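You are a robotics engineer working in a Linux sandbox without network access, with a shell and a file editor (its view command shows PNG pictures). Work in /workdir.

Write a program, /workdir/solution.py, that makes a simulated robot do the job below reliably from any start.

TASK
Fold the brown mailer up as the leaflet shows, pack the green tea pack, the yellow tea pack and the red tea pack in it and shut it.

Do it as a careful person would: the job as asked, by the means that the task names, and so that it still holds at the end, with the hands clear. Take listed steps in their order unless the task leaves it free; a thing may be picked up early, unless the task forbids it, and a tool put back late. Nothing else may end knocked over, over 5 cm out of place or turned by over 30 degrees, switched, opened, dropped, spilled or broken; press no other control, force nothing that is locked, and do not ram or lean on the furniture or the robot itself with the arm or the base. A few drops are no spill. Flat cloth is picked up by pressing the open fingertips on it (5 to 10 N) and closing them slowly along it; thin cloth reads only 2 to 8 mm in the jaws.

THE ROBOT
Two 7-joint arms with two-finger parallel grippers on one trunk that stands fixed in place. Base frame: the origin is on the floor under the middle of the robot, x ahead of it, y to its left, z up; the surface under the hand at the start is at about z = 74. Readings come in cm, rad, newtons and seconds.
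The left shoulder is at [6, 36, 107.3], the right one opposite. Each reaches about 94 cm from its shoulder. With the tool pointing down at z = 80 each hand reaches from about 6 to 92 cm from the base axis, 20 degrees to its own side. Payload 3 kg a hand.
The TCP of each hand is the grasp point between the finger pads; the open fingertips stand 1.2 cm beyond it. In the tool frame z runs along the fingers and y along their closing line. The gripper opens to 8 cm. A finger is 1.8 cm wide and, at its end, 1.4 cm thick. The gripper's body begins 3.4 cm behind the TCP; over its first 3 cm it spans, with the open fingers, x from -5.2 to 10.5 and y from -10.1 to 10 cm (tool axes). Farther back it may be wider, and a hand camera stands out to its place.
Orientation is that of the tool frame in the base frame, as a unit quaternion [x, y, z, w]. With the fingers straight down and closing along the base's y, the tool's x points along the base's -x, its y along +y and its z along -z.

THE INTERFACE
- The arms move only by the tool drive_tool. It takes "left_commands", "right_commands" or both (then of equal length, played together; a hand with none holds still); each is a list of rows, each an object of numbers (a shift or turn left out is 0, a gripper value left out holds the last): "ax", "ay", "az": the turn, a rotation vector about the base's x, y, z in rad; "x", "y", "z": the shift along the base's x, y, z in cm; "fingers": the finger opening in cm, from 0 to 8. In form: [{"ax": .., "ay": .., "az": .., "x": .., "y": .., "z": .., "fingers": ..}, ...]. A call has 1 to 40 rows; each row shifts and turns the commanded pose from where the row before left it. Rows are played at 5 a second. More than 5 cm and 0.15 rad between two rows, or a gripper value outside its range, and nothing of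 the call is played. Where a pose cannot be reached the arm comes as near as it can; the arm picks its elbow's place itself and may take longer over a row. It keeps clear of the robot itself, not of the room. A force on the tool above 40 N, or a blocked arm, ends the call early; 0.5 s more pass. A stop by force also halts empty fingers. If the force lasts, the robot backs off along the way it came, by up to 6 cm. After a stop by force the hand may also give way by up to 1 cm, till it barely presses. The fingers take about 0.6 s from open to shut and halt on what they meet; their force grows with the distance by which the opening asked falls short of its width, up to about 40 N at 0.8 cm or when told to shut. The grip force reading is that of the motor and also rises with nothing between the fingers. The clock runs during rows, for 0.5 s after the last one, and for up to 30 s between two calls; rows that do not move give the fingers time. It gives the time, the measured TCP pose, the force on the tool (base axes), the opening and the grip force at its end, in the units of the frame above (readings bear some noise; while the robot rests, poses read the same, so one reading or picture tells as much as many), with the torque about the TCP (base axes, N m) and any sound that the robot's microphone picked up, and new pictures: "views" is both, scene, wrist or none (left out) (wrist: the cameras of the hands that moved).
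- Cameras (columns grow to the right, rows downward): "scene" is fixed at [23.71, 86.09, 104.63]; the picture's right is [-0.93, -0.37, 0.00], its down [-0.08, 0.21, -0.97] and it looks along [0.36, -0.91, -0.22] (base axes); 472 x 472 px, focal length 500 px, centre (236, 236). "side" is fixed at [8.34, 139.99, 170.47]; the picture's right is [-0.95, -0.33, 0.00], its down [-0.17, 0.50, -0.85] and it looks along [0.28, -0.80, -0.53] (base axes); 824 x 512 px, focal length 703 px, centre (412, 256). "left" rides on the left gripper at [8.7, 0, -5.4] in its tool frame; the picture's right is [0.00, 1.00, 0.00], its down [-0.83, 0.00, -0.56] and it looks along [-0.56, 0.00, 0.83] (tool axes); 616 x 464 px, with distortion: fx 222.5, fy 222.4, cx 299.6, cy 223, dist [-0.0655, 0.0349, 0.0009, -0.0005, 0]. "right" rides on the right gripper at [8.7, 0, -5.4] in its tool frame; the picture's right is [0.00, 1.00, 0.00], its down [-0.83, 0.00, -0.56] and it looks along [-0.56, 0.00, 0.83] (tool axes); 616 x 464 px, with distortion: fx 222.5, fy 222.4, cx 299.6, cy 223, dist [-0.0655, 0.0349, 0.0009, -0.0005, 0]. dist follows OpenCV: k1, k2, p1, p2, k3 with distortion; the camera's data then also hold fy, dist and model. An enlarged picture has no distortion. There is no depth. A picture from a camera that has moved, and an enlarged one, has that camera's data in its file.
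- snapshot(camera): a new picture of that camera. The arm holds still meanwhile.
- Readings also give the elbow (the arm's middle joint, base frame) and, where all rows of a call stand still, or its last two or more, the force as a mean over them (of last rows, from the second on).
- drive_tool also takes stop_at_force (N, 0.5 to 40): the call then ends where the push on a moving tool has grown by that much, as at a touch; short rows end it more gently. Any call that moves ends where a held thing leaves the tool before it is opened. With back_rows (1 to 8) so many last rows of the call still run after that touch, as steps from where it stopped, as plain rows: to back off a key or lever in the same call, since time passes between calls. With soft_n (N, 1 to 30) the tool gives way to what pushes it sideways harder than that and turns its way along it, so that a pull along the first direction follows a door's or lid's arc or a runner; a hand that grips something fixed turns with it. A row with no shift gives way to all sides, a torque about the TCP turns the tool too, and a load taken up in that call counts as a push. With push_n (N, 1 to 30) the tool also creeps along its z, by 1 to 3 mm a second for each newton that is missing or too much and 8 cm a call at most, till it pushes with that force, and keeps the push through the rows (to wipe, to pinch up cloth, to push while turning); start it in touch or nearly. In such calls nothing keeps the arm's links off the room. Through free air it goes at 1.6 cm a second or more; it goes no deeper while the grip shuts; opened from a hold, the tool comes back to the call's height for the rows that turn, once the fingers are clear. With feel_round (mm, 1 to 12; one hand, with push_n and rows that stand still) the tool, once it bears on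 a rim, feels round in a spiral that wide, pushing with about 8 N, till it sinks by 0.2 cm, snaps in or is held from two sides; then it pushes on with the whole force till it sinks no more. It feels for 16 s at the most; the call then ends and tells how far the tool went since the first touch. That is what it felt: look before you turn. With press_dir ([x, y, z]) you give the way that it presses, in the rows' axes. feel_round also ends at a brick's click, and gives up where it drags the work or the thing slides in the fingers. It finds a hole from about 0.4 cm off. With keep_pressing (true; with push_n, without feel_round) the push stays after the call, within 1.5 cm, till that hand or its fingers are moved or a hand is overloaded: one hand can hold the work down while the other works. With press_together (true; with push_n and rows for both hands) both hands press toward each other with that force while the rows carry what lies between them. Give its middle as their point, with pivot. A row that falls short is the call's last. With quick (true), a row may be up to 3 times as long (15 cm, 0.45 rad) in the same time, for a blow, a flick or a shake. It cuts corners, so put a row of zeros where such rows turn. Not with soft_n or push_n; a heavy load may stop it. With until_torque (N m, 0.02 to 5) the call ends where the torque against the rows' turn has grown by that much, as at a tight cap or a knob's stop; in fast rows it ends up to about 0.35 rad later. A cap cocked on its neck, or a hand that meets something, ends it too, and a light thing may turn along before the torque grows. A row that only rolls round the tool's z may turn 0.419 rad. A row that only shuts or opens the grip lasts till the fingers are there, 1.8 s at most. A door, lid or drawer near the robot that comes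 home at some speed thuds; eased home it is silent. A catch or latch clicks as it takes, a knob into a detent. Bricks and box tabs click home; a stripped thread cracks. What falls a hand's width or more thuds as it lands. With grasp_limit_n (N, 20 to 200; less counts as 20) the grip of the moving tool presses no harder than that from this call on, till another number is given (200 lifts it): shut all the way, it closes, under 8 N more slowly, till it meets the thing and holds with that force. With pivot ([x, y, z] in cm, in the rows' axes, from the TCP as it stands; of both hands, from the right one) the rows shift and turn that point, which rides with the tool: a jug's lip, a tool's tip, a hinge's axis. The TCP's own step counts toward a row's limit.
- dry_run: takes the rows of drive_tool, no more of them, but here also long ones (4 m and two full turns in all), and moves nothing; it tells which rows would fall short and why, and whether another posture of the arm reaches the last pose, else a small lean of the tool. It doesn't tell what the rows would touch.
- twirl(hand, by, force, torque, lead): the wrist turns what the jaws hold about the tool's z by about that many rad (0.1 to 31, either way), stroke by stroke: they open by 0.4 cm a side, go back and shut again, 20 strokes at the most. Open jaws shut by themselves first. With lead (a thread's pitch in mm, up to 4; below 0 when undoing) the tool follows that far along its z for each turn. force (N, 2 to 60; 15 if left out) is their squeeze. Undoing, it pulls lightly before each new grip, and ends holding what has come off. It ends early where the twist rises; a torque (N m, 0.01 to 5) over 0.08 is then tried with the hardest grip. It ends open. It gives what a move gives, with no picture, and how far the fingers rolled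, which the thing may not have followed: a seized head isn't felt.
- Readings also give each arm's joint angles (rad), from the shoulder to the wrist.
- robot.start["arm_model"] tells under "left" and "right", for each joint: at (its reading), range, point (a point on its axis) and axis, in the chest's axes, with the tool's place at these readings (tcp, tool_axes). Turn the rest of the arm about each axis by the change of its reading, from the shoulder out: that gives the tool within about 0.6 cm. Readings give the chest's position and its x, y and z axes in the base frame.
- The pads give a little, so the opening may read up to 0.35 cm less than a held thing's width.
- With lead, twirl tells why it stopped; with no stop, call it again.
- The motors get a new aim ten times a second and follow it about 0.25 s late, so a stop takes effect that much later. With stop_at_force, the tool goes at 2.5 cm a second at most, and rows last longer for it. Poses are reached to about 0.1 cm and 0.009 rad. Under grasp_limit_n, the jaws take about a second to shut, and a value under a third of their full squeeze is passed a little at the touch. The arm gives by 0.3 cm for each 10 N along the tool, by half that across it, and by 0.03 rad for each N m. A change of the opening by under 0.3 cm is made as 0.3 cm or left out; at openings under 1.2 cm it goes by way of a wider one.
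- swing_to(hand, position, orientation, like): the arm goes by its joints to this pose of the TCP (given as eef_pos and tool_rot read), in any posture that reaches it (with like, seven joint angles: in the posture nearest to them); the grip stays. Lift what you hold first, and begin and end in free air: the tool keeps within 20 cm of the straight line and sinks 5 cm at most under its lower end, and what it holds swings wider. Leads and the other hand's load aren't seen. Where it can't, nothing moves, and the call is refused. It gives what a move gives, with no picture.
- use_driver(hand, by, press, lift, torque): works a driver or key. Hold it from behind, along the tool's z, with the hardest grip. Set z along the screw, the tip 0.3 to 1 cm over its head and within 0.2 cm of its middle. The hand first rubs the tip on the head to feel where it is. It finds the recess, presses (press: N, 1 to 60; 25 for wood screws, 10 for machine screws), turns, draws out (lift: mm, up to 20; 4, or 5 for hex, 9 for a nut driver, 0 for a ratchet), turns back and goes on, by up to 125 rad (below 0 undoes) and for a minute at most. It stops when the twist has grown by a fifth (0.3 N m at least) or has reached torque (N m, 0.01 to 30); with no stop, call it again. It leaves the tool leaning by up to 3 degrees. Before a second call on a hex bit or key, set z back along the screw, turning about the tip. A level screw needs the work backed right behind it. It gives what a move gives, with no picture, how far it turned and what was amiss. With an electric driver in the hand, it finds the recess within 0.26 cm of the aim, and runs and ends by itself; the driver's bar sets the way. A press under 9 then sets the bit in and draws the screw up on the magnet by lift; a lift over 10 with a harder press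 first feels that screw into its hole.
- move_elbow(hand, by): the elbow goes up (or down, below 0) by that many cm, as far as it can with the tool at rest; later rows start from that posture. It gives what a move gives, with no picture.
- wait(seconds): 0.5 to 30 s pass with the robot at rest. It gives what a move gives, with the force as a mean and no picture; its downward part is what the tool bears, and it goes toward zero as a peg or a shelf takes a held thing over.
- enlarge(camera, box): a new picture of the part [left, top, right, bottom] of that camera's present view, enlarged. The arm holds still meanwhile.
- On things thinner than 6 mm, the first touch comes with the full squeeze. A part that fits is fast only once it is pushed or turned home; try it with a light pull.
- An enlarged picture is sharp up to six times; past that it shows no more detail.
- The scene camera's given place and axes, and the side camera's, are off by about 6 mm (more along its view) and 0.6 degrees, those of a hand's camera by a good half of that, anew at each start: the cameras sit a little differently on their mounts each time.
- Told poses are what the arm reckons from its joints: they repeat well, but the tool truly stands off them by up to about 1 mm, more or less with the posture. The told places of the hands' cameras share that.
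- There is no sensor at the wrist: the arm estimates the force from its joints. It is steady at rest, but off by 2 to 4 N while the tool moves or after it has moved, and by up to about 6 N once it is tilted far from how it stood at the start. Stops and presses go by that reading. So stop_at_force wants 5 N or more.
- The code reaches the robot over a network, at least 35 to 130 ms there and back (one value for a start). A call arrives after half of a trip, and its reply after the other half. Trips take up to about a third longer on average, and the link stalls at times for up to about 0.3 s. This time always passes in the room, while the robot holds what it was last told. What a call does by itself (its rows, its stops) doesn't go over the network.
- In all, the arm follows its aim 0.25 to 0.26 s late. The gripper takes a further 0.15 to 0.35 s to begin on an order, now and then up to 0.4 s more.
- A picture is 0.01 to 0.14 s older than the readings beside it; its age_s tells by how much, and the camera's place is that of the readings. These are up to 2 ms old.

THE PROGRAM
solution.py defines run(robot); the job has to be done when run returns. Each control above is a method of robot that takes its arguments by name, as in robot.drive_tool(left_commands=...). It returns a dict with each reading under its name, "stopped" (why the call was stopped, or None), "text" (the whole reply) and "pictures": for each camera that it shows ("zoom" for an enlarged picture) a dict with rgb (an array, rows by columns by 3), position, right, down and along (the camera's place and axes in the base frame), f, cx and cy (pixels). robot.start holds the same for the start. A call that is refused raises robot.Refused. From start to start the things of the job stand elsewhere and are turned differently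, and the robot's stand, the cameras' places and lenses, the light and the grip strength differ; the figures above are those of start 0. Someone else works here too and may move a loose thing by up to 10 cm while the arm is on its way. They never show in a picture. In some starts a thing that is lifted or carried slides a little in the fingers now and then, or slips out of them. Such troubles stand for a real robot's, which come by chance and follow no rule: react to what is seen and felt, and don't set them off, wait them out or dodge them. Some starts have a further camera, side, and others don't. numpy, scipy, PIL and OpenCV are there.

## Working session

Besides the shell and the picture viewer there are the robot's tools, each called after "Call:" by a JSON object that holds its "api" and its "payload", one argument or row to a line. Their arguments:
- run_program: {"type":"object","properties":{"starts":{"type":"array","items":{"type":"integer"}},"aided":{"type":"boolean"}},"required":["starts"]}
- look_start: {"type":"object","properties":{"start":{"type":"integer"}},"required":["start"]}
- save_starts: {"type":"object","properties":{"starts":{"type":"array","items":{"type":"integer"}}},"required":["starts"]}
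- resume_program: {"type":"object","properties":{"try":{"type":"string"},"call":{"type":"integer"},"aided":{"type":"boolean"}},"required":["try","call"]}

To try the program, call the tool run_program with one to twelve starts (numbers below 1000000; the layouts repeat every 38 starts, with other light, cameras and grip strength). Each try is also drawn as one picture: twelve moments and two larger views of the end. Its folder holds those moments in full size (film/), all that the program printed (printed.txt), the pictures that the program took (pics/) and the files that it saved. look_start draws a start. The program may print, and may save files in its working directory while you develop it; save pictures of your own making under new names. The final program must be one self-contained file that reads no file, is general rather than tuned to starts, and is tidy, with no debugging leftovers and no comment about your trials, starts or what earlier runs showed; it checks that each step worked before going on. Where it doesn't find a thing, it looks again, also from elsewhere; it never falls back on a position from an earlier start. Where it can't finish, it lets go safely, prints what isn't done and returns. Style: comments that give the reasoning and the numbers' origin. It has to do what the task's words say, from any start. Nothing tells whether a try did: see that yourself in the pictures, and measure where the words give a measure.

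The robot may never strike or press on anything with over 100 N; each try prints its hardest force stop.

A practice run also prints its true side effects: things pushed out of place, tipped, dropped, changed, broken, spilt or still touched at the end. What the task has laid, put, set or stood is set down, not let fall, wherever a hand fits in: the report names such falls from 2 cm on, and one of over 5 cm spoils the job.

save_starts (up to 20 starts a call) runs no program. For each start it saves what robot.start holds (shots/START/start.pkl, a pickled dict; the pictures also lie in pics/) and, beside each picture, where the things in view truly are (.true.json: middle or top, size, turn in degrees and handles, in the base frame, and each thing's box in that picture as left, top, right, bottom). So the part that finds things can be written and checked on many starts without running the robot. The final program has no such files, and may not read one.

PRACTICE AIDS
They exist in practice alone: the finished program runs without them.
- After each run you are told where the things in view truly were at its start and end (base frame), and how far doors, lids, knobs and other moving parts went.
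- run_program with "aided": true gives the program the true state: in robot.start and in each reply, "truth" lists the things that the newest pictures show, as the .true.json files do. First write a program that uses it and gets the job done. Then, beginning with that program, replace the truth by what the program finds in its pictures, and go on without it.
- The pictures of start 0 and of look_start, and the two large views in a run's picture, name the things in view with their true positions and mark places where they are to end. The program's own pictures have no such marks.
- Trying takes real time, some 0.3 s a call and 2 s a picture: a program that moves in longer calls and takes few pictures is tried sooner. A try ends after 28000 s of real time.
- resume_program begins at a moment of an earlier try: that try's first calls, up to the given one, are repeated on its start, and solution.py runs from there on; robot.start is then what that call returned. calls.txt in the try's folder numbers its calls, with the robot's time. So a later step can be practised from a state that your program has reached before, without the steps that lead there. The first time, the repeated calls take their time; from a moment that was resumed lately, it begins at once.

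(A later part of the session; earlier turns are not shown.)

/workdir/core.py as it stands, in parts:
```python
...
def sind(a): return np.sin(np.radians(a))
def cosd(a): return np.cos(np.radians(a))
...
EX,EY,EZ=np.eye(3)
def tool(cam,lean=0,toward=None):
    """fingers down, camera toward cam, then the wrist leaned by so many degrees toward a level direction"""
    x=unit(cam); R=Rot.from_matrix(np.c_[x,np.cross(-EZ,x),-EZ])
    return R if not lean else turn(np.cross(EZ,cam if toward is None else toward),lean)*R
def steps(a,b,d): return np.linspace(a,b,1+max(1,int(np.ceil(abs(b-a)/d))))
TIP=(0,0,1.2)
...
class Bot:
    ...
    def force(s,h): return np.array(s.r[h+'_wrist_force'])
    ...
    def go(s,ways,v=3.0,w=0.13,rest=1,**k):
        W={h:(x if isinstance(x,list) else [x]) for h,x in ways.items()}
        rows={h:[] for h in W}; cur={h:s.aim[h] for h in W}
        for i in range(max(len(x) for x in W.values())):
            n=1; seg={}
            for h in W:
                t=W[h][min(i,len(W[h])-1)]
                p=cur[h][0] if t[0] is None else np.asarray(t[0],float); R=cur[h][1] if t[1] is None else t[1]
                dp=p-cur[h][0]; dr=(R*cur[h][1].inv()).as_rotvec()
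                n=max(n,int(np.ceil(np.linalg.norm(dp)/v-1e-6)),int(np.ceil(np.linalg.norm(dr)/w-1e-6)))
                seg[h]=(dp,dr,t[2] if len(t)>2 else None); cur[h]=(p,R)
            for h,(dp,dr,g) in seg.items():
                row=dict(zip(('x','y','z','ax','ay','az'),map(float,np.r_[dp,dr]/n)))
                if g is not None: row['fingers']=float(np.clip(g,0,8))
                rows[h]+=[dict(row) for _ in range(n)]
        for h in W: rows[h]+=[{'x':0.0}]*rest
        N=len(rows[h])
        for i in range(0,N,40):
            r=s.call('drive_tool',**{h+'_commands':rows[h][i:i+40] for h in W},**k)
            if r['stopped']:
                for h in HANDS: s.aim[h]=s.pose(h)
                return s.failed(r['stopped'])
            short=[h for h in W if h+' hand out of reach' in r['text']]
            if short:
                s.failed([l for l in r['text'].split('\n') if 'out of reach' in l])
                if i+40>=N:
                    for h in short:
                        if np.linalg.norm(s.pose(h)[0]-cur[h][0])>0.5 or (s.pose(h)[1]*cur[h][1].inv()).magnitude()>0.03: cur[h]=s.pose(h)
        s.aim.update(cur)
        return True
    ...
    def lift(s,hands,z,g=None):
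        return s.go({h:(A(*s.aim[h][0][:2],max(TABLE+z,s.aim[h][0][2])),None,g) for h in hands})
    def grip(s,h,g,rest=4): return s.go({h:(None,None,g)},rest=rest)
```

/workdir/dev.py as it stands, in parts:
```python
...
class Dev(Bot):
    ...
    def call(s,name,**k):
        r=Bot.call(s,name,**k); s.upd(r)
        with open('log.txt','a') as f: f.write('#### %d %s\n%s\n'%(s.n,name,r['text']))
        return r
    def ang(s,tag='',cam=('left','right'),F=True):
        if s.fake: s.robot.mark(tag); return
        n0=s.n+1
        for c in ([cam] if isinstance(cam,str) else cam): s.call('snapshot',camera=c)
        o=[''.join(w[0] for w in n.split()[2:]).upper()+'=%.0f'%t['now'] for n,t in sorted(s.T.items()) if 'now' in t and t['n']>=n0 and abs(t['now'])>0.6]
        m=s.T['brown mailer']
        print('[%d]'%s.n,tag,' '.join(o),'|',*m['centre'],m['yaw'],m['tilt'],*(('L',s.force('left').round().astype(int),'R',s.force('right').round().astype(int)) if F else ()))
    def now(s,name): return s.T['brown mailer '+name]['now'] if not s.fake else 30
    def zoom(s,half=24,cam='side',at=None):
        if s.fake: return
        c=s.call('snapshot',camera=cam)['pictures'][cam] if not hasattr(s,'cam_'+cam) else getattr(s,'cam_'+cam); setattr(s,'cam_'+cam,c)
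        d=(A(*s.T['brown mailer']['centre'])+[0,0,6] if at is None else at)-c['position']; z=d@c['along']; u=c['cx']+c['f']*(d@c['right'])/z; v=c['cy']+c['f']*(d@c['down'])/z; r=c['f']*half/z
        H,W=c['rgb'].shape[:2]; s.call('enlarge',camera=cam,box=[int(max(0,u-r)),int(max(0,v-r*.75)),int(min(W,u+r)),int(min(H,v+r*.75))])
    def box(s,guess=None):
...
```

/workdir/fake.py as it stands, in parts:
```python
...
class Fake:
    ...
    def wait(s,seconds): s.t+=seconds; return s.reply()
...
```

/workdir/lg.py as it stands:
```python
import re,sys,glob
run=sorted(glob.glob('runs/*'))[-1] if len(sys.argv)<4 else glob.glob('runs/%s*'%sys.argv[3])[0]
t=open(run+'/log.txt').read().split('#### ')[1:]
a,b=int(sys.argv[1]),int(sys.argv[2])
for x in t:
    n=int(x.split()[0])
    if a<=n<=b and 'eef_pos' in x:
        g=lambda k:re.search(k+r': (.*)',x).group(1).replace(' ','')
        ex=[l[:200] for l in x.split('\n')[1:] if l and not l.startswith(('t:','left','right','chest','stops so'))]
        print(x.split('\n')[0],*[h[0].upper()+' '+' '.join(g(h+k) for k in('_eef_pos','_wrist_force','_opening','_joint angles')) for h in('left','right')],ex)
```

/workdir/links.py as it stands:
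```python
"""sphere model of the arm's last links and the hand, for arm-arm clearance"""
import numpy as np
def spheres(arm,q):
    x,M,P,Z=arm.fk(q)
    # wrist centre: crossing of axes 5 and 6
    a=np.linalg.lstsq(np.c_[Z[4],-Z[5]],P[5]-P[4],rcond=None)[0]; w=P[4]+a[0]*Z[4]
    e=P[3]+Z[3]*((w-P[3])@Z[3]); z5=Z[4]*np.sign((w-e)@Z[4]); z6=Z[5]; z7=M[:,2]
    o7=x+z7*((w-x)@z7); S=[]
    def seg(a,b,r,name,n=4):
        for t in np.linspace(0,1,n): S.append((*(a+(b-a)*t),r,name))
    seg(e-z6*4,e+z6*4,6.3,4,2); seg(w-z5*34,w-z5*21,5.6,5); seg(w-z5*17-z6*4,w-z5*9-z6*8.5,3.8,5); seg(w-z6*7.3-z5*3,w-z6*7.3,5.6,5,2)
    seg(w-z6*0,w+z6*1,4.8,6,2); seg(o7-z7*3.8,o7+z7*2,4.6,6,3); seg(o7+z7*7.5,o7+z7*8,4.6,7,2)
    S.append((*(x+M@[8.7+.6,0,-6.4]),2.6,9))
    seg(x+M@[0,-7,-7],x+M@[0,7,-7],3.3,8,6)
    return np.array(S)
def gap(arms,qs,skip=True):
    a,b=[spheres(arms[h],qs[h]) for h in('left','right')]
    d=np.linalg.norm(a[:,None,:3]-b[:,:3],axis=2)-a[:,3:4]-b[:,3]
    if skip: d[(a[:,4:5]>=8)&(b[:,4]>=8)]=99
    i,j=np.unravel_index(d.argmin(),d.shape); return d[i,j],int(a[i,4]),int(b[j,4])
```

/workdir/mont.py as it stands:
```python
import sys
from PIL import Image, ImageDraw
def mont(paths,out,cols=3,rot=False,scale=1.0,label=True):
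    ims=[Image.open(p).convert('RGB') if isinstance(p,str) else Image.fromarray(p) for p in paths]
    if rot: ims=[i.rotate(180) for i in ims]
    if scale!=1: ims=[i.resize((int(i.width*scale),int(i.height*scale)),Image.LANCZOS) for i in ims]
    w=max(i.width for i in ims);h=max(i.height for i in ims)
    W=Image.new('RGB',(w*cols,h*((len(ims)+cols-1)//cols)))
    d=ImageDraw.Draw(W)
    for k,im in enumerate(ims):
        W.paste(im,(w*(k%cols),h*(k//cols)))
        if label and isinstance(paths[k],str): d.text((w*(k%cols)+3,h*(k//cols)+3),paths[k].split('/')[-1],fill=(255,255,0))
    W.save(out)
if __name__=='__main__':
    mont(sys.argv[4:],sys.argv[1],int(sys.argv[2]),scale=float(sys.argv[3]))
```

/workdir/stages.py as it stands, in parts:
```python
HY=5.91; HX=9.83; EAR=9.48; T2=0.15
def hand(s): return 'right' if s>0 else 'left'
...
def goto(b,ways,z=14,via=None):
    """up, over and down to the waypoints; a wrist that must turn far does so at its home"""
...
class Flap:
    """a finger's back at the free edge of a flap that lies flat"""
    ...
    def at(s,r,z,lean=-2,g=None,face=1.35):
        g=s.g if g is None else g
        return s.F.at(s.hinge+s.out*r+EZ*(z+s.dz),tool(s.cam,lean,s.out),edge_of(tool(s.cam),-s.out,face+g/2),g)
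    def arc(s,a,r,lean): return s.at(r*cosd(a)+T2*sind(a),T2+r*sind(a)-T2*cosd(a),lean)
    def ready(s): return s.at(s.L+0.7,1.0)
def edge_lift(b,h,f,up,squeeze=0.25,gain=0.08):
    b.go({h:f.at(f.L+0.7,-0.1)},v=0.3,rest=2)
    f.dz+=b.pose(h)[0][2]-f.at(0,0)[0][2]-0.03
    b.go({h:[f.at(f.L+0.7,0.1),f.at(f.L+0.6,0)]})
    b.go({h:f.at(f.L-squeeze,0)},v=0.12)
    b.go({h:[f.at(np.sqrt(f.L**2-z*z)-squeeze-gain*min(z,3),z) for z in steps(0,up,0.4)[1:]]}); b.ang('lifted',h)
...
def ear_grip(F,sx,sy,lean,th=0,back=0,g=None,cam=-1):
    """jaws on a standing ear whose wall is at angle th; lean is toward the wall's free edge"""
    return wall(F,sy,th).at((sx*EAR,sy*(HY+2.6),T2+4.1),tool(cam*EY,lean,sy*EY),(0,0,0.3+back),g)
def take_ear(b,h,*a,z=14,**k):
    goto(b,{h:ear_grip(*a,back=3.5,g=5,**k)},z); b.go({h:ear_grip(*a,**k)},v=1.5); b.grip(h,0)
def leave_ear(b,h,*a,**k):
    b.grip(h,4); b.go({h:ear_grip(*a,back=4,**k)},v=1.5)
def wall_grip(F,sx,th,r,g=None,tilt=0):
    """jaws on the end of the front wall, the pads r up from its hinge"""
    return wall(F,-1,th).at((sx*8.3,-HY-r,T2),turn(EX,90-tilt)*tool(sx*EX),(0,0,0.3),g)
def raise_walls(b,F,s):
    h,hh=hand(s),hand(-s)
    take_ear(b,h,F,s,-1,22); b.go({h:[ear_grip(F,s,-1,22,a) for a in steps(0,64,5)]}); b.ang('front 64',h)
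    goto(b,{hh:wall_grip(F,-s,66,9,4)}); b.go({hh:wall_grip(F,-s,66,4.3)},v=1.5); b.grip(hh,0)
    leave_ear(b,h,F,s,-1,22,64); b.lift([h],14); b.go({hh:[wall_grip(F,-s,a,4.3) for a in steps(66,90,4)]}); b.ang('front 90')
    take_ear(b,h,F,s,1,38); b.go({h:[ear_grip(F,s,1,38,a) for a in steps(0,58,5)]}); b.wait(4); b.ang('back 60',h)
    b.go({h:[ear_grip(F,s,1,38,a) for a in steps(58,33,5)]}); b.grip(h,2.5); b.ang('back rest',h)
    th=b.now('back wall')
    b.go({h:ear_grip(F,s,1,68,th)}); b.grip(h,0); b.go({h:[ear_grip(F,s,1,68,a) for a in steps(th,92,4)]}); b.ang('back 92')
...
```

Call:
{"api": "run_program", "payload": {
  "starts": [26],
  "aided": true
}}

```text
start 26: the program ran to its end; ended at 212 s after 135 calls; force stops 0; side effects: parcel front is still touched; picture: runs/033_start26/film.png
truly, at the start (base frame, cm): brown mailer middle [59.0, -10.0, 74.1], turned -91.0 degrees; green tea pack middle [79.3, 19.6, 75.5], turned -99.0 degrees; brown mailer inside top [59.4, -10.0, 74.3], turned -91.0 degrees; yellow tea pack middle [70.9, -37.1, 75.5], turned 90.0 degrees; red tea pack middle [87.6, -27.3, 75.5], turned 176.0 degrees; brown mailer left inner wall middle [59.3, 9.1, 74.1], turned to 0.0 degrees (shut 90.0, open 0.0); brown mailer left wall top middle [59.2, 5.9, 74.1], turned to 0.0 degrees (shut 90.0, open 0.0); brown mailer left front ear middle [50.5, 2.2, 74.1], turned to -0.0 degrees (shut 90.0, open 0.0); brown mailer left outer wall middle [59.2, 2.7, 74.1], turned to -0.0 degrees (shut 90.0, open 0.0); brown mailer left back ear middle [67.8, 2.0, 74.1], turned to 0.0 degrees (shut 90.0, open 0.0); brown mailer front wall middle [50.3, -9.9, 74.1], turned to -0.0 degrees (shut 90.0, open 0.0);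 brown mailer right front ear middle [50.2, -22.0, 74.1], turned to -0.0 degrees (shut 90.0, open 0.0); brown mailer right inner wall middle [58.8, -29.2, 74.1], turned to 0.0 degrees (shut 90.0, open 0.0); brown mailer right wall top middle [58.8, -26.0, 74.1], turned to 0.0 degrees (shut 90.0, open 0.0); brown mailer back wall middle [67.8, -10.1, 74.1], turned to -0.0 degrees (shut 90.0, open 0.0); brown mailer left lid wing middle [76.7, 0.6, 74.1], turned to 0.0 degrees (shut 90.0, open 0.0)
truly, at the end (base frame, cm): brown mailer middle [56.6, 1.3, 74.1], turned -105.0 degrees; green tea pack middle [79.3, 19.6, 75.5], turned -99.0 degrees; brown mailer inside top [57.0, 1.2, 74.3], turned -105.0 degrees; yellow tea pack middle [70.9, -37.1, 75.5], turned 90.0 degrees; red tea pack middle [87.6, -27.3, 75.5], turned 176.0 degrees; brown mailer left front ear middle [56.0, 11.2, 76.8], turned to 90.2 degrees (shut 90.0, open 0.0); brown mailer front wall middle [51.0, 2.7, 77.0], turned to 92.3 degrees (shut 90.0, open 0.0); brown mailer left outer wall middle [59.9, 13.6, 74.2], turned to 0.2 degrees (shut 90.0, open 0.0); brown mailer left wall top middle [60.7, 16.7, 74.2], turned to 0.0 degrees (shut 90.0, open 0.0); brown mailer right front ear middle [51.1, -7.1, 76.8], turned to 90.0 degrees (shut 90.0, open 0.0); brown mailer right back ear middle [60.0, -9.6, 78.0], turned to 86.0 degrees (shut 90.0, open 0.0); brown mailer left back ear middle [64.9, 8.9, 78.0], turned to 90.1 degrees (shut 90.0, open 0.0); brown mailer left inner wall middle [61.5, 19.8, 74.2], turned to 0.0 degrees (shut 90.0, open 0.0); brown mailer right outer wall middle [53.4, -11.1, 74.2], turned to 0.2 degrees (shut 90.0, open 0.0); brown mailer right wall top middle [52.6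, -14.2, 74.2], turned to 0.0 degrees (shut 90.0, open 0.0); brown mailer back wall middle [64.4, -0.8, 76.2], turned to 44.1 degrees (shut 90.0, open 0.0)
truly, parts that move: brown mailer left inner wall turns from 90 (shut) to 0 (open) degrees: 0 at the start, 0 to 0.1 on the way, 0 at the end; brown mailer left wall top turns from 90 (shut) to 0 (open) degrees: 0 at the start, 0 to 0 on the way, 0 at the end; brown mailer left front ear turns from 90 (shut) to 0 (open) degrees: -0 at the start, -0 to 155.7 on the way, 90.2 at the end; brown mailer left outer wall turns from 90 (shut) to 0 (open) degrees: -0 at the start, -0 to 0.2 on the way, 0.2 at the end; brown mailer left back ear turns from 90 (shut) to 0 (open) degrees: 0 at the start, 0 to 155.9 on the way, 90.1 at the end; brown mailer front wall turns from 90 (shut) to 0 (open) degrees: -0 at the start, -0.1 to 92.3 on the way, 92.3 at the end; brown mailer right front ear turns from 90 (shut) to 0 (open) degrees: -0 at the start, -0 to 155.4 on the way, 90 at the end; brown mailer right inner wall turns from 90 (shut) to 0 (open) degrees: 0 at the start, 0 to 0 on the way, -0 at the end
[10] lifted RFE=27 | 59.1 -9.8 74.1 -91.0 0 L [3 6 5] R [-1 -6  0]
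[13] ear over RFE=155 | 59.2 -9.5 74.1 -91.0 0 L [3 5 5] R [0 0 3]
[16] ear rest RFE=90 | 59.1 -9.6 74.2 -91.0 0 L [ 2  2 -1] R [0 1 0]
[31] dragged RFE=90 | 56.0 0.0 74.2 -105.0 0 L [ 4  3 -1] R [-2  1  0]
[40] lifted RBE=27 | 56.1 0.2 74.1 -105.0 0 L [-1  6  7] R [-1 -7  0]
[43] ear over RBE=155 | 56.2 0.4 74.1 -104.0 0 L [-1  5  7] R [ 0 -1  3]
[46] ear rest RBE=90 | 56.2 0.4 74.2 -104.0 0 L [ 3  0 -1] R [-1  0  1]
[59] lifted LBE=29 RBE=90 RFE=90 | 56.2 0.3 74.1 -104.0 0 L [ 4  5 -1] R [-2 -3  8]
[62] ear over LBE=156 RBE=90 RFE=90 | 56.2 0.3 74.1 -105.0 0 L [1 0 0] R [-1 -3  7]
[65] ear rest LBE=90 RBE=90 RFE=90 | 56.2 0.3 74.2 -105.0 0 L [ 3  3 -1] R [-1  0  0]
[75] lifted LFE=28 RBE=90 RFE=90 | 56.2 0.2 74.1 -104.0 0 L [2 6 1] R [-2 -2  9]
[78] ear over LFE=156 RBE=90 RFE=90 | 56.3 0.2 74.1 -104.0 0 L [3 4 1] R [-2 -1  9]
[81] ear rest LFE=90 RBE=90 RFE=90 | 56.3 0.2 74.2 -104.0 0 L [ 2  4 -1] R [0 0 0]
[92] front 64 FW=63 LBE=90 LFE=90 RBE=90 RFE=90 | 56.2 0.4 74.1 -104.0 0 L [ 2  2 -2] R [2 0 2]
[103] front 90 FW=89 LBE=90 LFE=90 RBE=90 RFE=90 | 56.3 0.3 74.2 -104.0 0 L [ 1  2 -1] R [ 3  1 -1]
[111] back 60 BW=56 FW=90 LFE=90 RBE=90 RFE=90 | 56.3 0.3 74.2 -105.0 0 L [ 3  1 -1] R [-1  1  1]
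[114] back rest BW=25 FW=89 LFE=90 RBE=90 RFE=90 | 56.3 0.3 74.2 -104.0 0 L [2 2 0] R [ 0  0 -1]
[119] back 92 BW=91 FW=89 LBE=90 LFE=90 RBE=90 RFE=90 | 56.3 0.4 74.2 -104.0 0 L [ 0  4 -2] R [-2  0  2]
2.8 [1.8 4.4 9.2] [-0.41, -0.09, 0.1]
2.6 [1.9 4.6 9.7] [-0.44, -0.04, 0.13]
2.4 [ 3.1  4.3 11. ] [-0.46, 0.1, 0.04]
2.2 [ 3.9  3.7 11.9] [-0.32, 0.12, 0.04]
[128] trapped BW=90 FW=82 LBE=90 LFE=90 RBE=86 RFE=90 | 56.8 0.9 74.2 -108.0 0 L [ 5 -2 13] R [-3  4  1]
[133] held BW=44 FW=92 LBE=90 LFE=90 RBE=86 RFE=90 | 56.6 1.3 74.1 -105.0 0 L [ 3  1 15] R [-3 -1  0]
```

```bash
cd /workdir && python3 lg.py 119 131 | cut -c1-120; grep -A22 '^#### 121' runs/033_start26/log.txt | head -12; ls runs/033_start26/pics | tail -12 | tr '\n' ' '; cd runs/033_start26/pics; python3 ../../../mont.py ../../../m1.png 3 0.8 118_left.png 127_left.png 128_right.png 132_left.png 133_right.png 135_zoom.png
```

```text
120 drive_tool L [52.55,9.8,78.84] [-0.3,4.8,-2.2] 1.17 [-0.309,0.677,0.761,2.194,-0.874,0.606,-0.719] R [55.42,-9.26,76
121 drive_tool L [52.59,9.76,78.09] [0.1,4.4,5.8] 1.35 [-0.311,0.723,0.773,2.152,-0.82,0.672,-0.771] R [55.41,-9.25,76.9
122 drive_tool L [52.64,9.72,77.84] [1.8,4.4,9.2] 1.33 [-0.307,0.728,0.764,2.15,-0.831,0.661,-0.771] R [55.41,-9.25,76.9
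123 drive_tool L [52.72,9.7,77.69] [1.9,4.6,9.7] 1.33 [-0.304,0.731,0.761,2.147,-0.833,0.661,-0.771] R [55.41,-9.25,76.9
124 drive_tool L [52.72,9.68,77.63] [3.1,4.3,11.0] 1.35 [-0.302,0.733,0.759,2.147,-0.836,0.658,-0.77] R [55.41,-9.25,76.
125 drive_tool L [52.76,9.64,77.47] [3.9,3.7,11.9] 1.35 [-0.298,0.737,0.756,2.145,-0.84,0.654,-0.766] R [55.41,-9.25,76.
126 drive_tool L [52.81,9.48,77.49] [5.3,-1.9,12.9] 0.6 [-0.291,0.733,0.752,2.147,-0.852,0.648,-0.764] R [55.3,-8.99,76.
129 drive_tool L [52.84,9.56,77.5] [3.2,0.1,14.2] 0.26 [-0.291,0.735,0.752,2.142,-0.841,0.656,-0.761] R [55.25,-8.96,76.
130 drive_tool L [52.84,9.56,77.5] [3.2,0.7,14.9] 0.26 [-0.291,0.735,0.752,2.142,-0.841,0.658,-0.761] R [53.82,-8.85,80.
131 drive_tool L [52.83,9.56,77.5] [2.6,0.8,15.1] 0.26 [-0.291,0.735,0.752,2.142,-0.841,0.658,-0.761] R [53.8,-8.84,88.0
#### 121 drive_tool
t: 198.3
left_eef_pos: [52.59, 9.76, 78.09]
left_tool_rot: [0.79, 0.612, -0.02, -0.024]
left_wrist_force: [0.1, 4.4, 5.8]
left_torque: [-0.37, -0.05, 0.04]
left_opening: 1.35
left_finger_force: 6.4
left_joint angles: [-0.311, 0.723, 0.773, 2.152, -0.82, 0.672, -0.771]
left_elbow: [31.9, 38.29, 127.11]
right_eef_pos: [55.41, -9.25, 76.93]
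right_tool_rot: [0.123, 0.971, -0.028, 0.205]
154_left.json 154_left.png 155_right.json 155_right.png 159_left.json 159_left.png 160_right.json 160_right.png 161_side.json 161_side.png 162_zoom.json 162_zoom.png Traceback (most recent call last):
  File "/workdir/runs/033_start26/pics/../../../mont.py", line 15, in <module>
    mont(sys.argv[4:],sys.argv[1],int(sys.argv[2]),scale=float(sys.argv[3]))
    ~~~~^^^^^^^^^^^^^^^^^^^^^^^^^^^^^^^^^^^^^^^^^^^^^^^^^^^^^^^^^^^^^^^^^^^^
  File "/workdir/runs/033_start26/pics/../../../mont.py", line 4, in mont
    ims=[Image.open(p).convert('RGB') if isinstance(p,str) else Image.fromarray(p) for p in paths]
         ~~~~~~~~~~^^^
    fp = builtins.open(filename, "rb")
FileNotFoundError: [Errno 2] No such file or directory: '118_left.png'
```

View /workdir/m1.png

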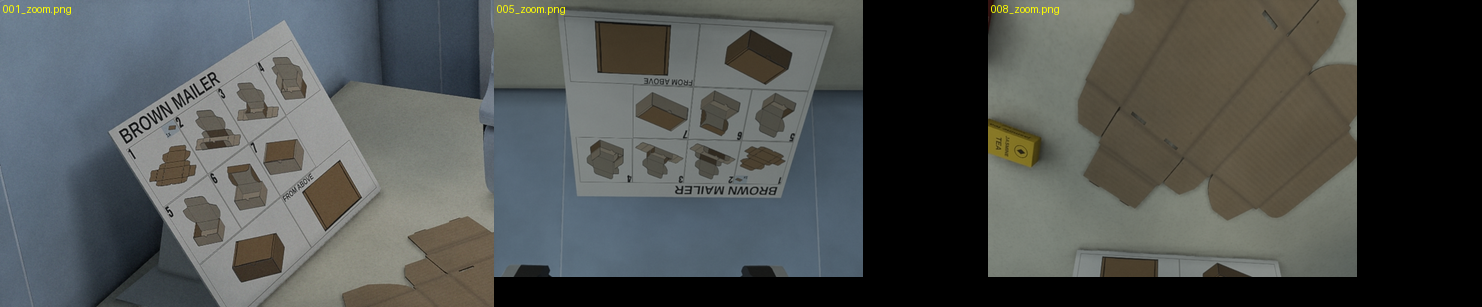

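```bash
cd /workdir && cat > pm.py <<'EOF'
"""montage of the last N pictures (matching a pattern) of the newest run -> m1.png"""
import sys,glob
from mont import mont
run=sorted(glob.glob('runs/*'))[-1]; a=sys.argv
P=sorted(p for p in glob.glob(run+'/pics/*.png') if any(k in p.split('/')[-1] for k in a[2].split(',')) and '000_' not in p)[-int(a[1]):]
mont(P,'m1.png',min(len(P),int(a[4]) if len(a)>4 else 3),scale=float(a[3]) if len(a)>3 else 0.8)
EOF
python3 pm.py 6 left,right,zoom 0.8
```

```text
(no output)
```

View /workdir/m1.png

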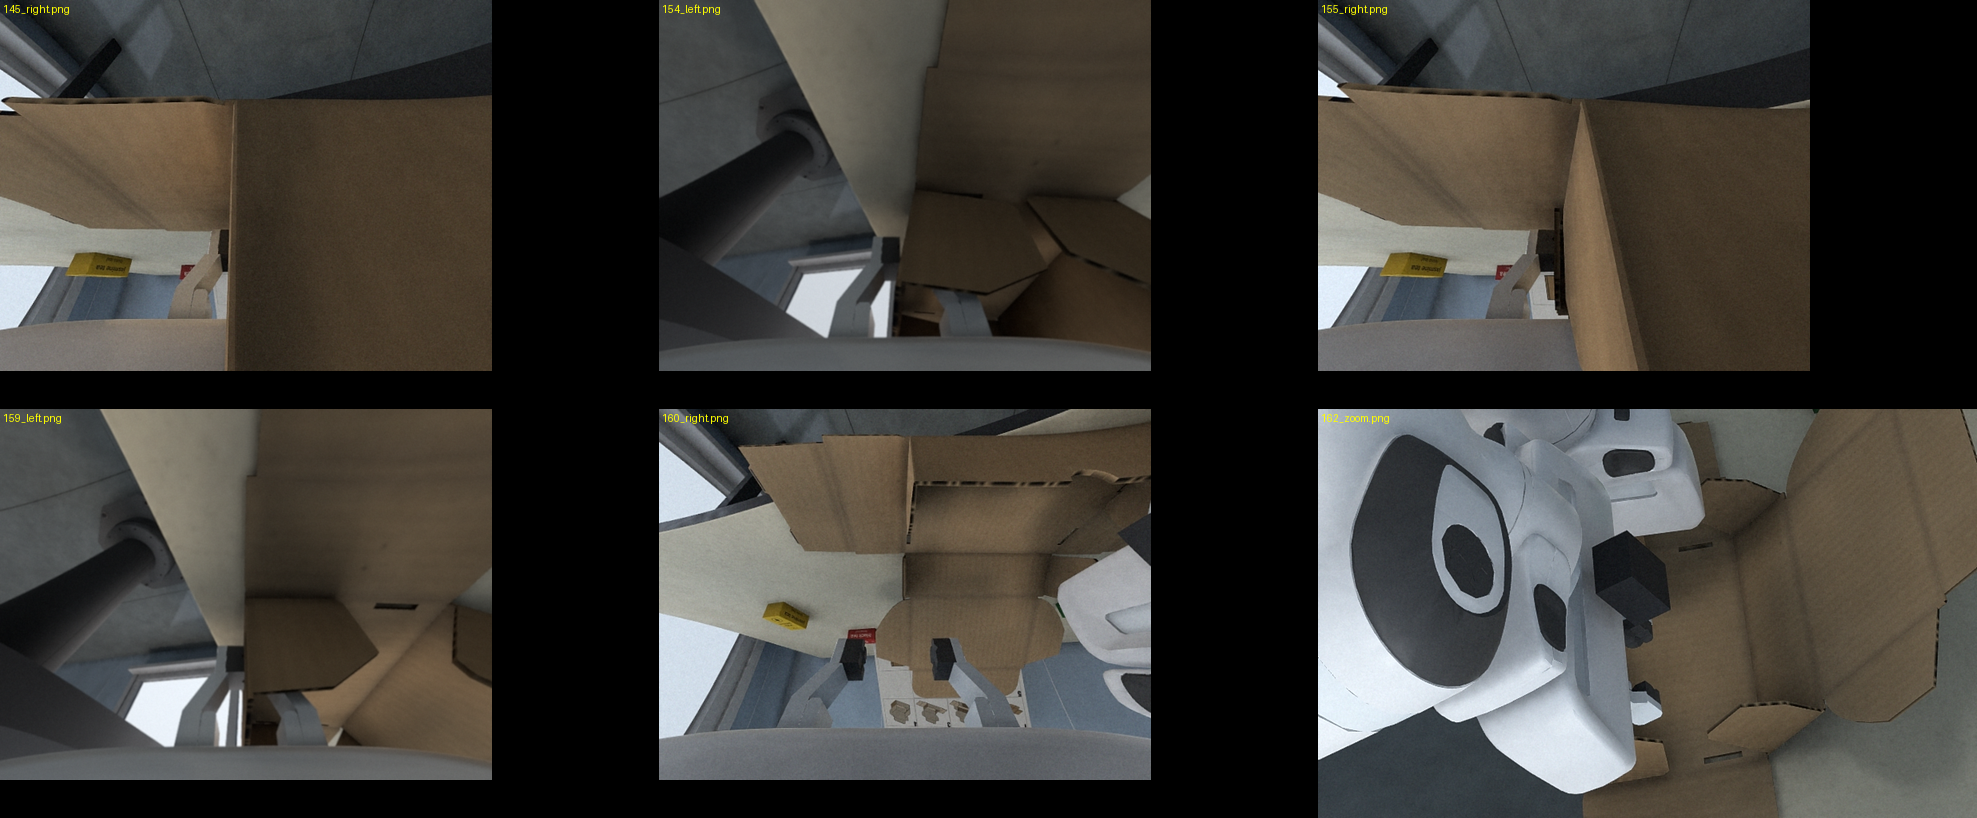

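```bash
cd /workdir && python3 - <<'EOF'
s=open('stages.py').read()
a=s.index("def raise_walls")
s=s[:a].replace("sx*8.3,-HY-r","sx*8.05,-HY-r")+'''DEEP=2.2
def front_up(b,F,s):
    h,hh=hand(s),hand(-s)
    take_ear(b,h,F,s,-1,22); b.go({h:[ear_grip(F,s,-1,22,a) for a in steps(0,66,5)]}); b.ang('front 66',h)
def hand_over(b,F,s):
    h,hh=hand(s),hand(-s)
    goto(b,{hh:wall_grip(F,-s,65,9,2)}); b.go({hh:wall_grip(F,-s,65,DEEP)},v=1.0); b.grip(hh,0)
    leave_ear(b,h,F,s,-1,22,66); b.lift([h],14); b.go({hh:[wall_grip(F,-s,a,DEEP) for a in steps(65,83,4)]}); b.ang('front 83')
def back_up(b,F,s):
    h,hh=hand(s),hand(-s)
    take_ear(b,h,F,s,1,38); b.go({h:[ear_grip(F,s,1,38,a) for a in steps(0,58,5)]}); b.wait(4)
    b.go({h:[ear_grip(F,s,1,38,a) for a in steps(58,30,5)]}); b.grip(h,2.5); b.ang('back rest',h)
    th=b.now('back wall')
    b.go({h:ear_grip(F,s,1,68,th)}); b.grip(h,0); b.go({h:[ear_grip(F,s,1,68,a) for a in steps(th,92,4)]}); b.ang('back 92')
def trap(b,F,s):
    h,hh=hand(s),hand(-s)
    for a in(88,90,92,94,96): b.go({hh:wall_grip(F,-s,a,DEEP)},w=0.03,rest=3); print(a,b.force(hh),b.r[hh+'_torque'])
    b.ang('trapped'); leave_ear(b,h,F,s,1,68,92); b.lift([h],14); b.ang('held')
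'''
open('stages.py','w').write(s)
EOF
cat > e.py <<'EOF'
def run(robot):
    b=Dev(robot); F=b.box(); s=1
    front_up(b,F,s); hand_over(b,F,s); back_up(b,F,s); trap(b,F,s); b.zoom(14)
EOF
./mk; python3 fake.py 56 0 -105 | cut -c1-90; sed -n '82,87p' runs/033_start26/calls.txt
```

```text
front 66       L 9.00 j0 R -1.26 j7 hand-hand 4.4 links 4.6 body-z 3.8 t=11
front 83       L 0.15 j4 R 0.99 j2 hand-hand 4.3 links 8.7 body-z 1.2 t=28
back rest      L 9.00 j0 R 0.68 j6 hand-hand 3.3 links 6.5 body-z 4.6 t=46
back 92        L 9.00 j0 R 0.57 j6 hand-hand 2.2 links 5.8 body-z 2.5 t=53
88 [0. 0. 0.] 0
90 [0. 0. 0.] 0
92 [0. 0. 0.] 0
94 [0. 0. 0.] 0
96 [0. 0. 0.] 0
trapped        L 0.81 j4 R 9.00 j0 hand-hand 2.2 links 4.6 body-z 5.0 t=61
held           L 9.00 j0 R 0.59 j6 hand-hand 2.2 links 2.7 body-z 3.7 t=65
82 134.3 s drive_tool
83 136.2 s drive_tool
84 137.6 s drive_tool
85 137.6 s snapshot
86 138.6 s drive_tool
87 141.1 s drive_tool
```

Call:
{"api": "resume_program", "payload": {
  "try": "runs/033_start26",
  "call": 85,
  "aided": true
}}

```text
start 26: the program ran to its end; ended at 210 s after 48 calls; force stops 0; side effects: parcel front is still touched; parcel left back ear is still touched; picture: runs/034_start26/film.png
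truly, at the start (base frame, cm): brown mailer middle [59.0, -10.0, 74.1], turned -91.0 degrees; green tea pack middle [79.3, 19.6, 75.5], turned -99.0 degrees; brown mailer inside top [59.4, -10.0, 74.3], turned -91.0 degrees; yellow tea pack middle [70.9, -37.1, 75.5], turned 90.0 degrees; red tea pack middle [87.6, -27.3, 75.5], turned 176.0 degrees; brown mailer left inner wall middle [59.3, 9.1, 74.1], turned to 0.0 degrees (shut 90.0, open 0.0); brown mailer left wall top middle [59.2, 5.9, 74.1], turned to 0.0 degrees (shut 90.0, open 0.0); brown mailer left front ear middle [50.5, 2.2, 74.1], turned to -0.0 degrees (shut 90.0, open 0.0); brown mailer left outer wall middle [59.2, 2.7, 74.1], turned to -0.0 degrees (shut 90.0, open 0.0); brown mailer left back ear middle [67.8, 2.0, 74.1], turned to 0.0 degrees (shut 90.0, open 0.0); brown mailer front wall middle [50.3, -9.9, 74.1], turned to -0.0 degrees (shut 90.0, open 0.0); brown mailer right front ear middle [50.2, -22.0, 74.1], turned to -0.0 degrees (shut 90.0, open 0.0); brown mailer right inner wall middle [58.8, -29.2, 74.1], turned to 0.0 degrees (shut 90.0, open 0.0); brown mailer right wall top middle [58.8, -26.0, 74.1], turned to 0.0 degrees (shut 90.0, open 0.0); brown mailer back wall middle [67.8, -10.1, 74.1], turned to -0.0 degrees (shut 90.0, open 0.0); brown mailer left lid wing middle [76.7, 0.6, 74.1], turned to 0.0 degrees (shut 90.0, open 0.0)
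truly, at the end (base frame, cm): brown mailer middle [56.5, 0.2, 74.3], turned -104.0 degrees; green tea pack middle [79.3, 19.6, 75.5], turned -99.0 degrees; brown mailer inside top [56.9, 0.1, 74.4], turned -104.0 degrees; yellow tea pack middle [70.9, -37.1, 75.5], turned 90.0 degrees; red tea pack middle [87.6, -27.3, 75.5], turned 176.0 degrees; brown mailer left front ear middle [55.9, 10.1, 77.1], turned to 90.2 degrees (shut 90.0, open 0.0); brown mailer right lid wing middle [59.4, -11.7, 85.8], turned to 0.3 degrees (shut 90.0, open 0.0); brown mailer left outer wall middle [59.7, 12.5, 74.3], turned to 0.1 degrees (shut 90.0, open 0.0); brown mailer front wall middle [51.0, 1.6, 77.3], turned to 92.3 degrees (shut 90.0, open 0.0); brown mailer left back ear middle [62.0, 8.5, 76.9], turned to 90.6 degrees (shut 90.0, open 0.0); brown mailer left wall top middle [60.5, 15.7, 74.3], turned to 0.0 degrees (shut 90.0, open 0.0); brown mailer right front ear middle [51.1, -8.2, 77.1], turned to 89.6 degrees (shut 90.0, open 0.0); brown mailer lid middle [62.1, -1.3, 85.7], turned to -0.0 degrees (shut 90.0, open 0.0); brown mailer right back ear middle [57.3, -9.8, 76.9], turned to 89.7 degrees (shut 90.0, open 0.0); brown mailer tuck flap middle [62.0, -1.2, 94.0], turned to -0.0 degrees (shut 90.0, open 0.0); brown mailer left inner wall middle [61.3, 18.7, 74.3], turned to 0.0 degrees (shut 90.0, open 0.0)
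truly, parts that move: brown mailer left inner wall turns from 90 (shut) to 0 (open) degrees: 0 at the start, 0 to 0.1 on the way, 0 at the end; brown mailer left wall top turns from 90 (shut) to 0 (open) degrees: 0 at the start, 0 to 0 on the way, 0 at the end; brown mailer left front ear turns from 90 (shut) to 0 (open) degrees: -0 at the start, -0 to 155.7 on the way, 90.2 at the end; brown mailer left outer wall turns from 90 (shut) to 0 (open) degrees: -0 at the start, -0 to 0.1 on the way, 0.1 at the end; brown mailer left back ear turns from 90 (shut) to 0 (open) degrees: 0 at the start, 0 to 155.9 on the way, 90.6 at the end; brown mailer front wall turns from 90 (shut) to 0 (open) degrees: -0 at the start, -0 to 92.3 on the way, 92.3 at the end; brown mailer right front ear turns from 90 (shut) to 0 (open) degrees: -0 at the start, -0 to 155.4 on the way, 89.6 at the end; brown mailer right inner wall turns from 90 (shut) to 0 (open) degrees: 0 at the start, 0 to 0 on the way, -0 at the end
[8] front 66 FW=66 LBE=90 LFE=90 RBE=90 RFE=89 | 56.3 0.4 74.1 -104.0 0 L [ 3  3 -2] R [2 0 1]
[19] front 83 FW=82 LBE=90 LFE=90 RBE=90 RFE=90 | 56.4 0.3 74.2 -104.0 0 L [ 2  4 -1] R [ 4  0 -2]
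[29] back rest BW=26 FW=82 LFE=90 RBE=90 RFE=90 | 56.3 0.3 74.2 -105.0 0 L [2 2 0] R [0 1 0]
[34] back 92 FW=82 LBE=90 LFE=90 RBE=90 RFE=90 | 56.4 0.3 74.2 -104.0 0 L [ 2  3 -1] R [-2  0  5]
88 [ 1.6  3.2 -2.3] [-0.6, 0.15, -0.01]
90 [ 2.9  2.8 -2.7] [-0.35, 0.22, 0.13]
92 [ 3.2  3.2 -3. ] [-0.4, 0.34, 0.07]
94 [ 2.8  3.5 -1.5] [-0.55, 0.24, 0.02]
96 [1.1 5.7 4.2] [-0.76, -0.38, 0.02]
[41] trapped FW=92 LBE=90 LFE=90 RBE=90 RFE=90 | 56.4 0.2 74.3 -105.0 1 L [1 6 4] R [-1 -1  6]
[46] held FW=92 LBE=91 LFE=90 RBE=90 RFE=90 | 56.5 0.2 74.3 -104.0 2 L [2 4 4] R [-2  0  1]
```

```bash
cd /workdir && python3 - <<'EOF'
s=open('stages.py').read()
a=s.index("def trap")
s=s[:a]+'''def trap(b,F,s):
    h,hh=hand(s),hand(-s)
    b.go({hh:wall_grip(F,-s,95,DEEP-0.1)},w=0.05,rest=2)
    leave_ear(b,h,F,s,1,68,92); b.lift([h],14); b.ang('held')
def roll_side(b,F,s):
    h=hand(s); f=Flap(F,(s*HX,-0.5),(s,0),12.07,-EY,5.0)
    goto(b,{h:f.ready()}); edge_lift(b,h,f,4.0)
    b.go({h:[f.arc(a,np.interp(a,[20,45],[11.5,10.7]),np.interp(a,[20,40,70,90],[-2,22,22,12])) for a in steps(20,88,4)]},v=1.0); b.ang('up',h)
    def over(th,lean): return f.at(-0.5+4.4*cosd(th)+T2*sind(th),5.95+4.4*sind(th)-T2*cosd(th),lean)
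    b.go({h:[over(a,np.interp(a,[90,150],[12,0])) for a in steps(90,180,8)]},v=1.0); b.ang('level',h)
    def jaws(g,z,r): return F.at((s*(HX+r),-0.5,z),tool(-EY),TIP,g)
    b.go({h:jaws(5,4.5,-1.1)},v=0.5); b.go({h:jaws(3.9,3.6,-1.6)},v=0.3); b.go({h:jaws(3.9,2.6,-1.6)},v=0.5); b.ang('down',h)
    for g in(3,2.2,1.5): b.go({h:jaws(g,2.6,0.2-g/2)},v=0.15,rest=2); b.ang('gap %.1f'%g,h)
    b.go({h:jaws(0,2.6,-0.34)},v=0.15,rest=4); b.ang('shut',h); print(b.r[h+'_opening'])
'''
open('stages.py','w').write(s)
s=open('dev.py').read()
s=s.replace("        return r\n","        for l in r['text'].split('\\n'):\n            if 'sound' in l or 'click' in l or 'heard' in l: print('  ~',s.n,l[:120])\n        return r\n",1)
open('dev.py','w').write(s)
EOF
cat > e.py <<'EOF'
def run(robot):
    b=Dev(robot); F=b.box(); s=1
    trap(b,F,s); roll_side(b,F,s); b.zoom(14)
EOF
./mk; sed -n '114,122p' runs/034_start26/calls.txt; wc -l runs/034_start26/calls.txt
```

```text
114 188.1 s snapshot
115 189.8 s drive_tool
116 192.0 s drive_tool
117 196.3 s drive_tool
118 196.4 s snapshot
119 196.4 s snapshot
120 198.2 s drive_tool
121 199.8 s drive_tool
122 201.3 s drive_tool
133 runs/034_start26/calls.txt
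```

Call:
{"api": "resume_program", "payload": {
  "try": "runs/034_start26",
  "call": 119,
  "aided": true
}}

```text
start 26: the program ran to its end; ended at 234 s after 33 calls; force stops 0; side effects: parcel front is still touched; parcel right side is still touched; parcel right inner is still touched; picture: runs/035_start26/film.png
truly, at the start (base frame, cm): brown mailer middle [59.0, -10.0, 74.1], turned -91.0 degrees; green tea pack middle [79.3, 19.6, 75.5], turned -99.0 degrees; brown mailer inside top [59.4, -10.0, 74.3], turned -91.0 degrees; yellow tea pack middle [70.9, -37.1, 75.5], turned 90.0 degrees; red tea pack middle [87.6, -27.3, 75.5], turned 176.0 degrees; brown mailer left inner wall middle [59.3, 9.1, 74.1], turned to 0.0 degrees (shut 90.0, open 0.0); brown mailer left wall top middle [59.2, 5.9, 74.1], turned to 0.0 degrees (shut 90.0, open 0.0); brown mailer left front ear middle [50.5, 2.2, 74.1], turned to -0.0 degrees (shut 90.0, open 0.0); brown mailer left outer wall middle [59.2, 2.7, 74.1], turned to -0.0 degrees (shut 90.0, open 0.0); brown mailer left back ear middle [67.8, 2.0, 74.1], turned to 0.0 degrees (shut 90.0, open 0.0); brown mailer front wall middle [50.3, -9.9, 74.1], turned to -0.0 degrees (shut 90.0, open 0.0); brown mailer right front ear middle [50.2, -22.0, 74.1], turned to -0.0 degrees (shut 90.0, open 0.0); brown mailer right inner wall middle [58.8, -29.2, 74.1], turned to 0.0 degrees (shut 90.0, open 0.0); brown mailer right wall top middle [58.8, -26.0, 74.1], turned to 0.0 degrees (shut 90.0, open 0.0); brown mailer back wall middle [67.8, -10.1, 74.1], turned to -0.0 degrees (shut 90.0, open 0.0); brown mailer left lid wing middle [76.7, 0.6, 74.1], turned to 0.0 degrees (shut 90.0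, open 0.0)
truly, at the end (base frame, cm): brown mailer middle [56.6, 0.4, 74.3], turned -104.0 degrees; green tea pack middle [79.3, 19.6, 75.5], turned -99.0 degrees; yellow tea pack middle [70.9, -37.1, 75.5], turned 90.0 degrees; red tea pack middle [87.6, -27.3, 75.5], turned 176.0 degrees; brown mailer right inner wall middle [54.4, -8.5, 77.5], turned to 111.0 degrees (shut 90.0, open 0.0); brown mailer right outer wall middle [54.3, -9.1, 77.2], turned to 90.0 degrees (shut 90.0, open 0.0); brown mailer right front ear middle [51.2, -8.0, 77.1], turned to 89.6 degrees (shut 90.0, open 0.0); brown mailer right wall top middle [54.4, -8.8, 80.2], turned to 69.0 degrees (shut 90.0, open 0.0); brown mailer left front ear middle [55.9, 10.4, 77.1], turned to 90.2 degrees (shut 90.0, open 0.0); brown mailer right back ear middle [57.9, -9.7, 77.3], turned to 89.6 degrees (shut 90.0, open 0.0); brown mailer left outer wall middle [59.8, 12.8, 74.3], turned to 0.2 degrees (shut 90.0, open 0.0); brown mailer front wall middle [51.0, 1.8, 77.3], turned to 91.2 degrees (shut 90.0, open 0.0); brown mailer left back ear middle [62.6, 8.8, 77.3], turned to 87.0 degrees (shut 90.0, open 0.0); brown mailer left wall top middle [60.6, 15.9, 74.3], turned to 0.0 degrees (shut 90.0, open 0.0); brown mailer right lid wing middle [61.3, -12.0, 85.7], turned to 0.3 degrees (shut 90.0, open 0.0); brown mailer back wall middle [62.8, -1.1, 77.0], turned to 82.8 degrees (shut 90.0, open 0.0)
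truly, parts that move: brown mailer left inner wall turns from 90 (shut) to 0 (open) degrees: 0 at the start, 0 to 0 on the way, 0 at the end; brown mailer left wall top turns from 90 (shut) to 0 (open) degrees: 0 at the start, 0 to 0 on the way, 0 at the end; brown mailer left front ear turns from 90 (shut) to 0 (open) degrees: -0 at the start, -0 to 90.4 on the way, 90.2 at the end; brown mailer left outer wall turns from 90 (shut) to 0 (open) degrees: -0 at the start, -0 to 0.2 on the way, 0.2 at the end; brown mailer left back ear turns from 90 (shut) to 0 (open) degrees: 0 at the start, 0 to 91.4 on the way, 87 at the end; brown mailer front wall turns from 90 (shut) to 0 (open) degrees: -0 at the start, -0 to 92.3 on the way, 91.2 at the end; brown mailer right front ear turns from 90 (shut) to 0 (open) degrees: -0 at the start, -0 to 89.9 on the way, 89.6 at the end; brown mailer right inner wall turns from 90 (shut) to 0 (open) degrees: 0 at the start, 0 to 111 on the way, 111 at the end
[7] held FW=92 LBE=90 LFE=90 RBE=90 RFE=90 | 56.6 0.2 74.2 -104.0 1 L [1 2 3] R [-3  1 -1]
[15] lifted BW=90 FW=92 LBE=90 LFE=90 RIW=11 ROW=8 RWT=11 | 56.7 0.4 74.2 -104.0 1 L [1 7 2] R [-1 -6  1]
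[17] up FW=92 LBE=91 LFE=90 RBE=90 RFE=90 RIW=13 ROW=61 RWT=42 | 56.7 0.3 74.2 -104.0 1 L [0 4 2] R [ 0 -2  2]
[19] level FW=92 LBE=91 LFE=90 RBE=90 RFE=90 RIW=18 ROW=81 RWT=82 | 56.7 0.3 74.2 -104.0 0 L [3 2 0] R [-3 -2  9]
[23] down BW=90 FW=91 LBE=91 LFE=90 RBE=90 RFE=89 RIW=63 ROW=87 RWT=80 | 56.7 0.3 74.2 -104.0 1 L [1 4 3] R [0 0 4]
[25] gap 3.0 FW=91 LBE=90 LFE=90 RBE=89 RFE=90 RIW=75 ROW=88 RWT=78 | 56.7 0.4 74.2 -104.0 1 L [1 5 5] R [-1  0  0]
  !! 26 stopped in row 3 (right hand): the held thing left the tool; the commanded pose is now the measured one
[27] gap 2.2 FW=91 LBE=90 LFE=90 RBE=90 RFE=90 RIW=89 ROW=89 RWT=76 | 56.7 0.5 74.2 -104.0 1 L [1 4 2] R [-1  1  0]
  !! 28 stopped in row 3 (right hand): the held thing left the tool; the commanded pose is now the measured one
[29] gap 1.5 FW=91 LBE=88 LFE=90 RBE=90 RFE=90 RIW=104 ROW=90 RWT=69 | 56.7 0.5 74.3 -104.0 1 L [2 3 1] R [-1  0  2]
[31] shut FW=91 LBE=87 LFE=90 RBE=90 RFE=90 RIW=111 ROW=90 RWT=69 | 56.6 0.4 74.3 -104.0 1 L [0 0 0] R [1 4 1]
0.88
```

```bash
cd /workdir
python3 - <<'EOF'
s=open('stages.py').read()
a=s.index("    b.go({h:jaws(5,4.5")
s=s[:a]+'''    b.go({h:[jaws(5,4.5,-1.1),jaws(5,2.8,-0.9)]},v=0.5); b.ang('down',h)
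    b.grip(h,2.1); b.ang('2.1',h)
    b.go({h:jaws(None,2.0,-0.34)},v=0.3); b.grip(h,1.3); b.ang('1.3',h)
    for z in(1.6,1.4,1.2,1.0): b.go({h:jaws(None,z,-0.34)},v=0.2,rest=2); b.ang('z %.1f'%z,h)
    b.grip(h,0); b.ang('shut',h); print(b.r[h+'_opening'])
    b.grip(h,4); b.ang('open',h); b.lift([h],14); b.ang('off')
'''
open('stages.py','w').write(s)
EOF
./mk
```

```text
(no output)
```

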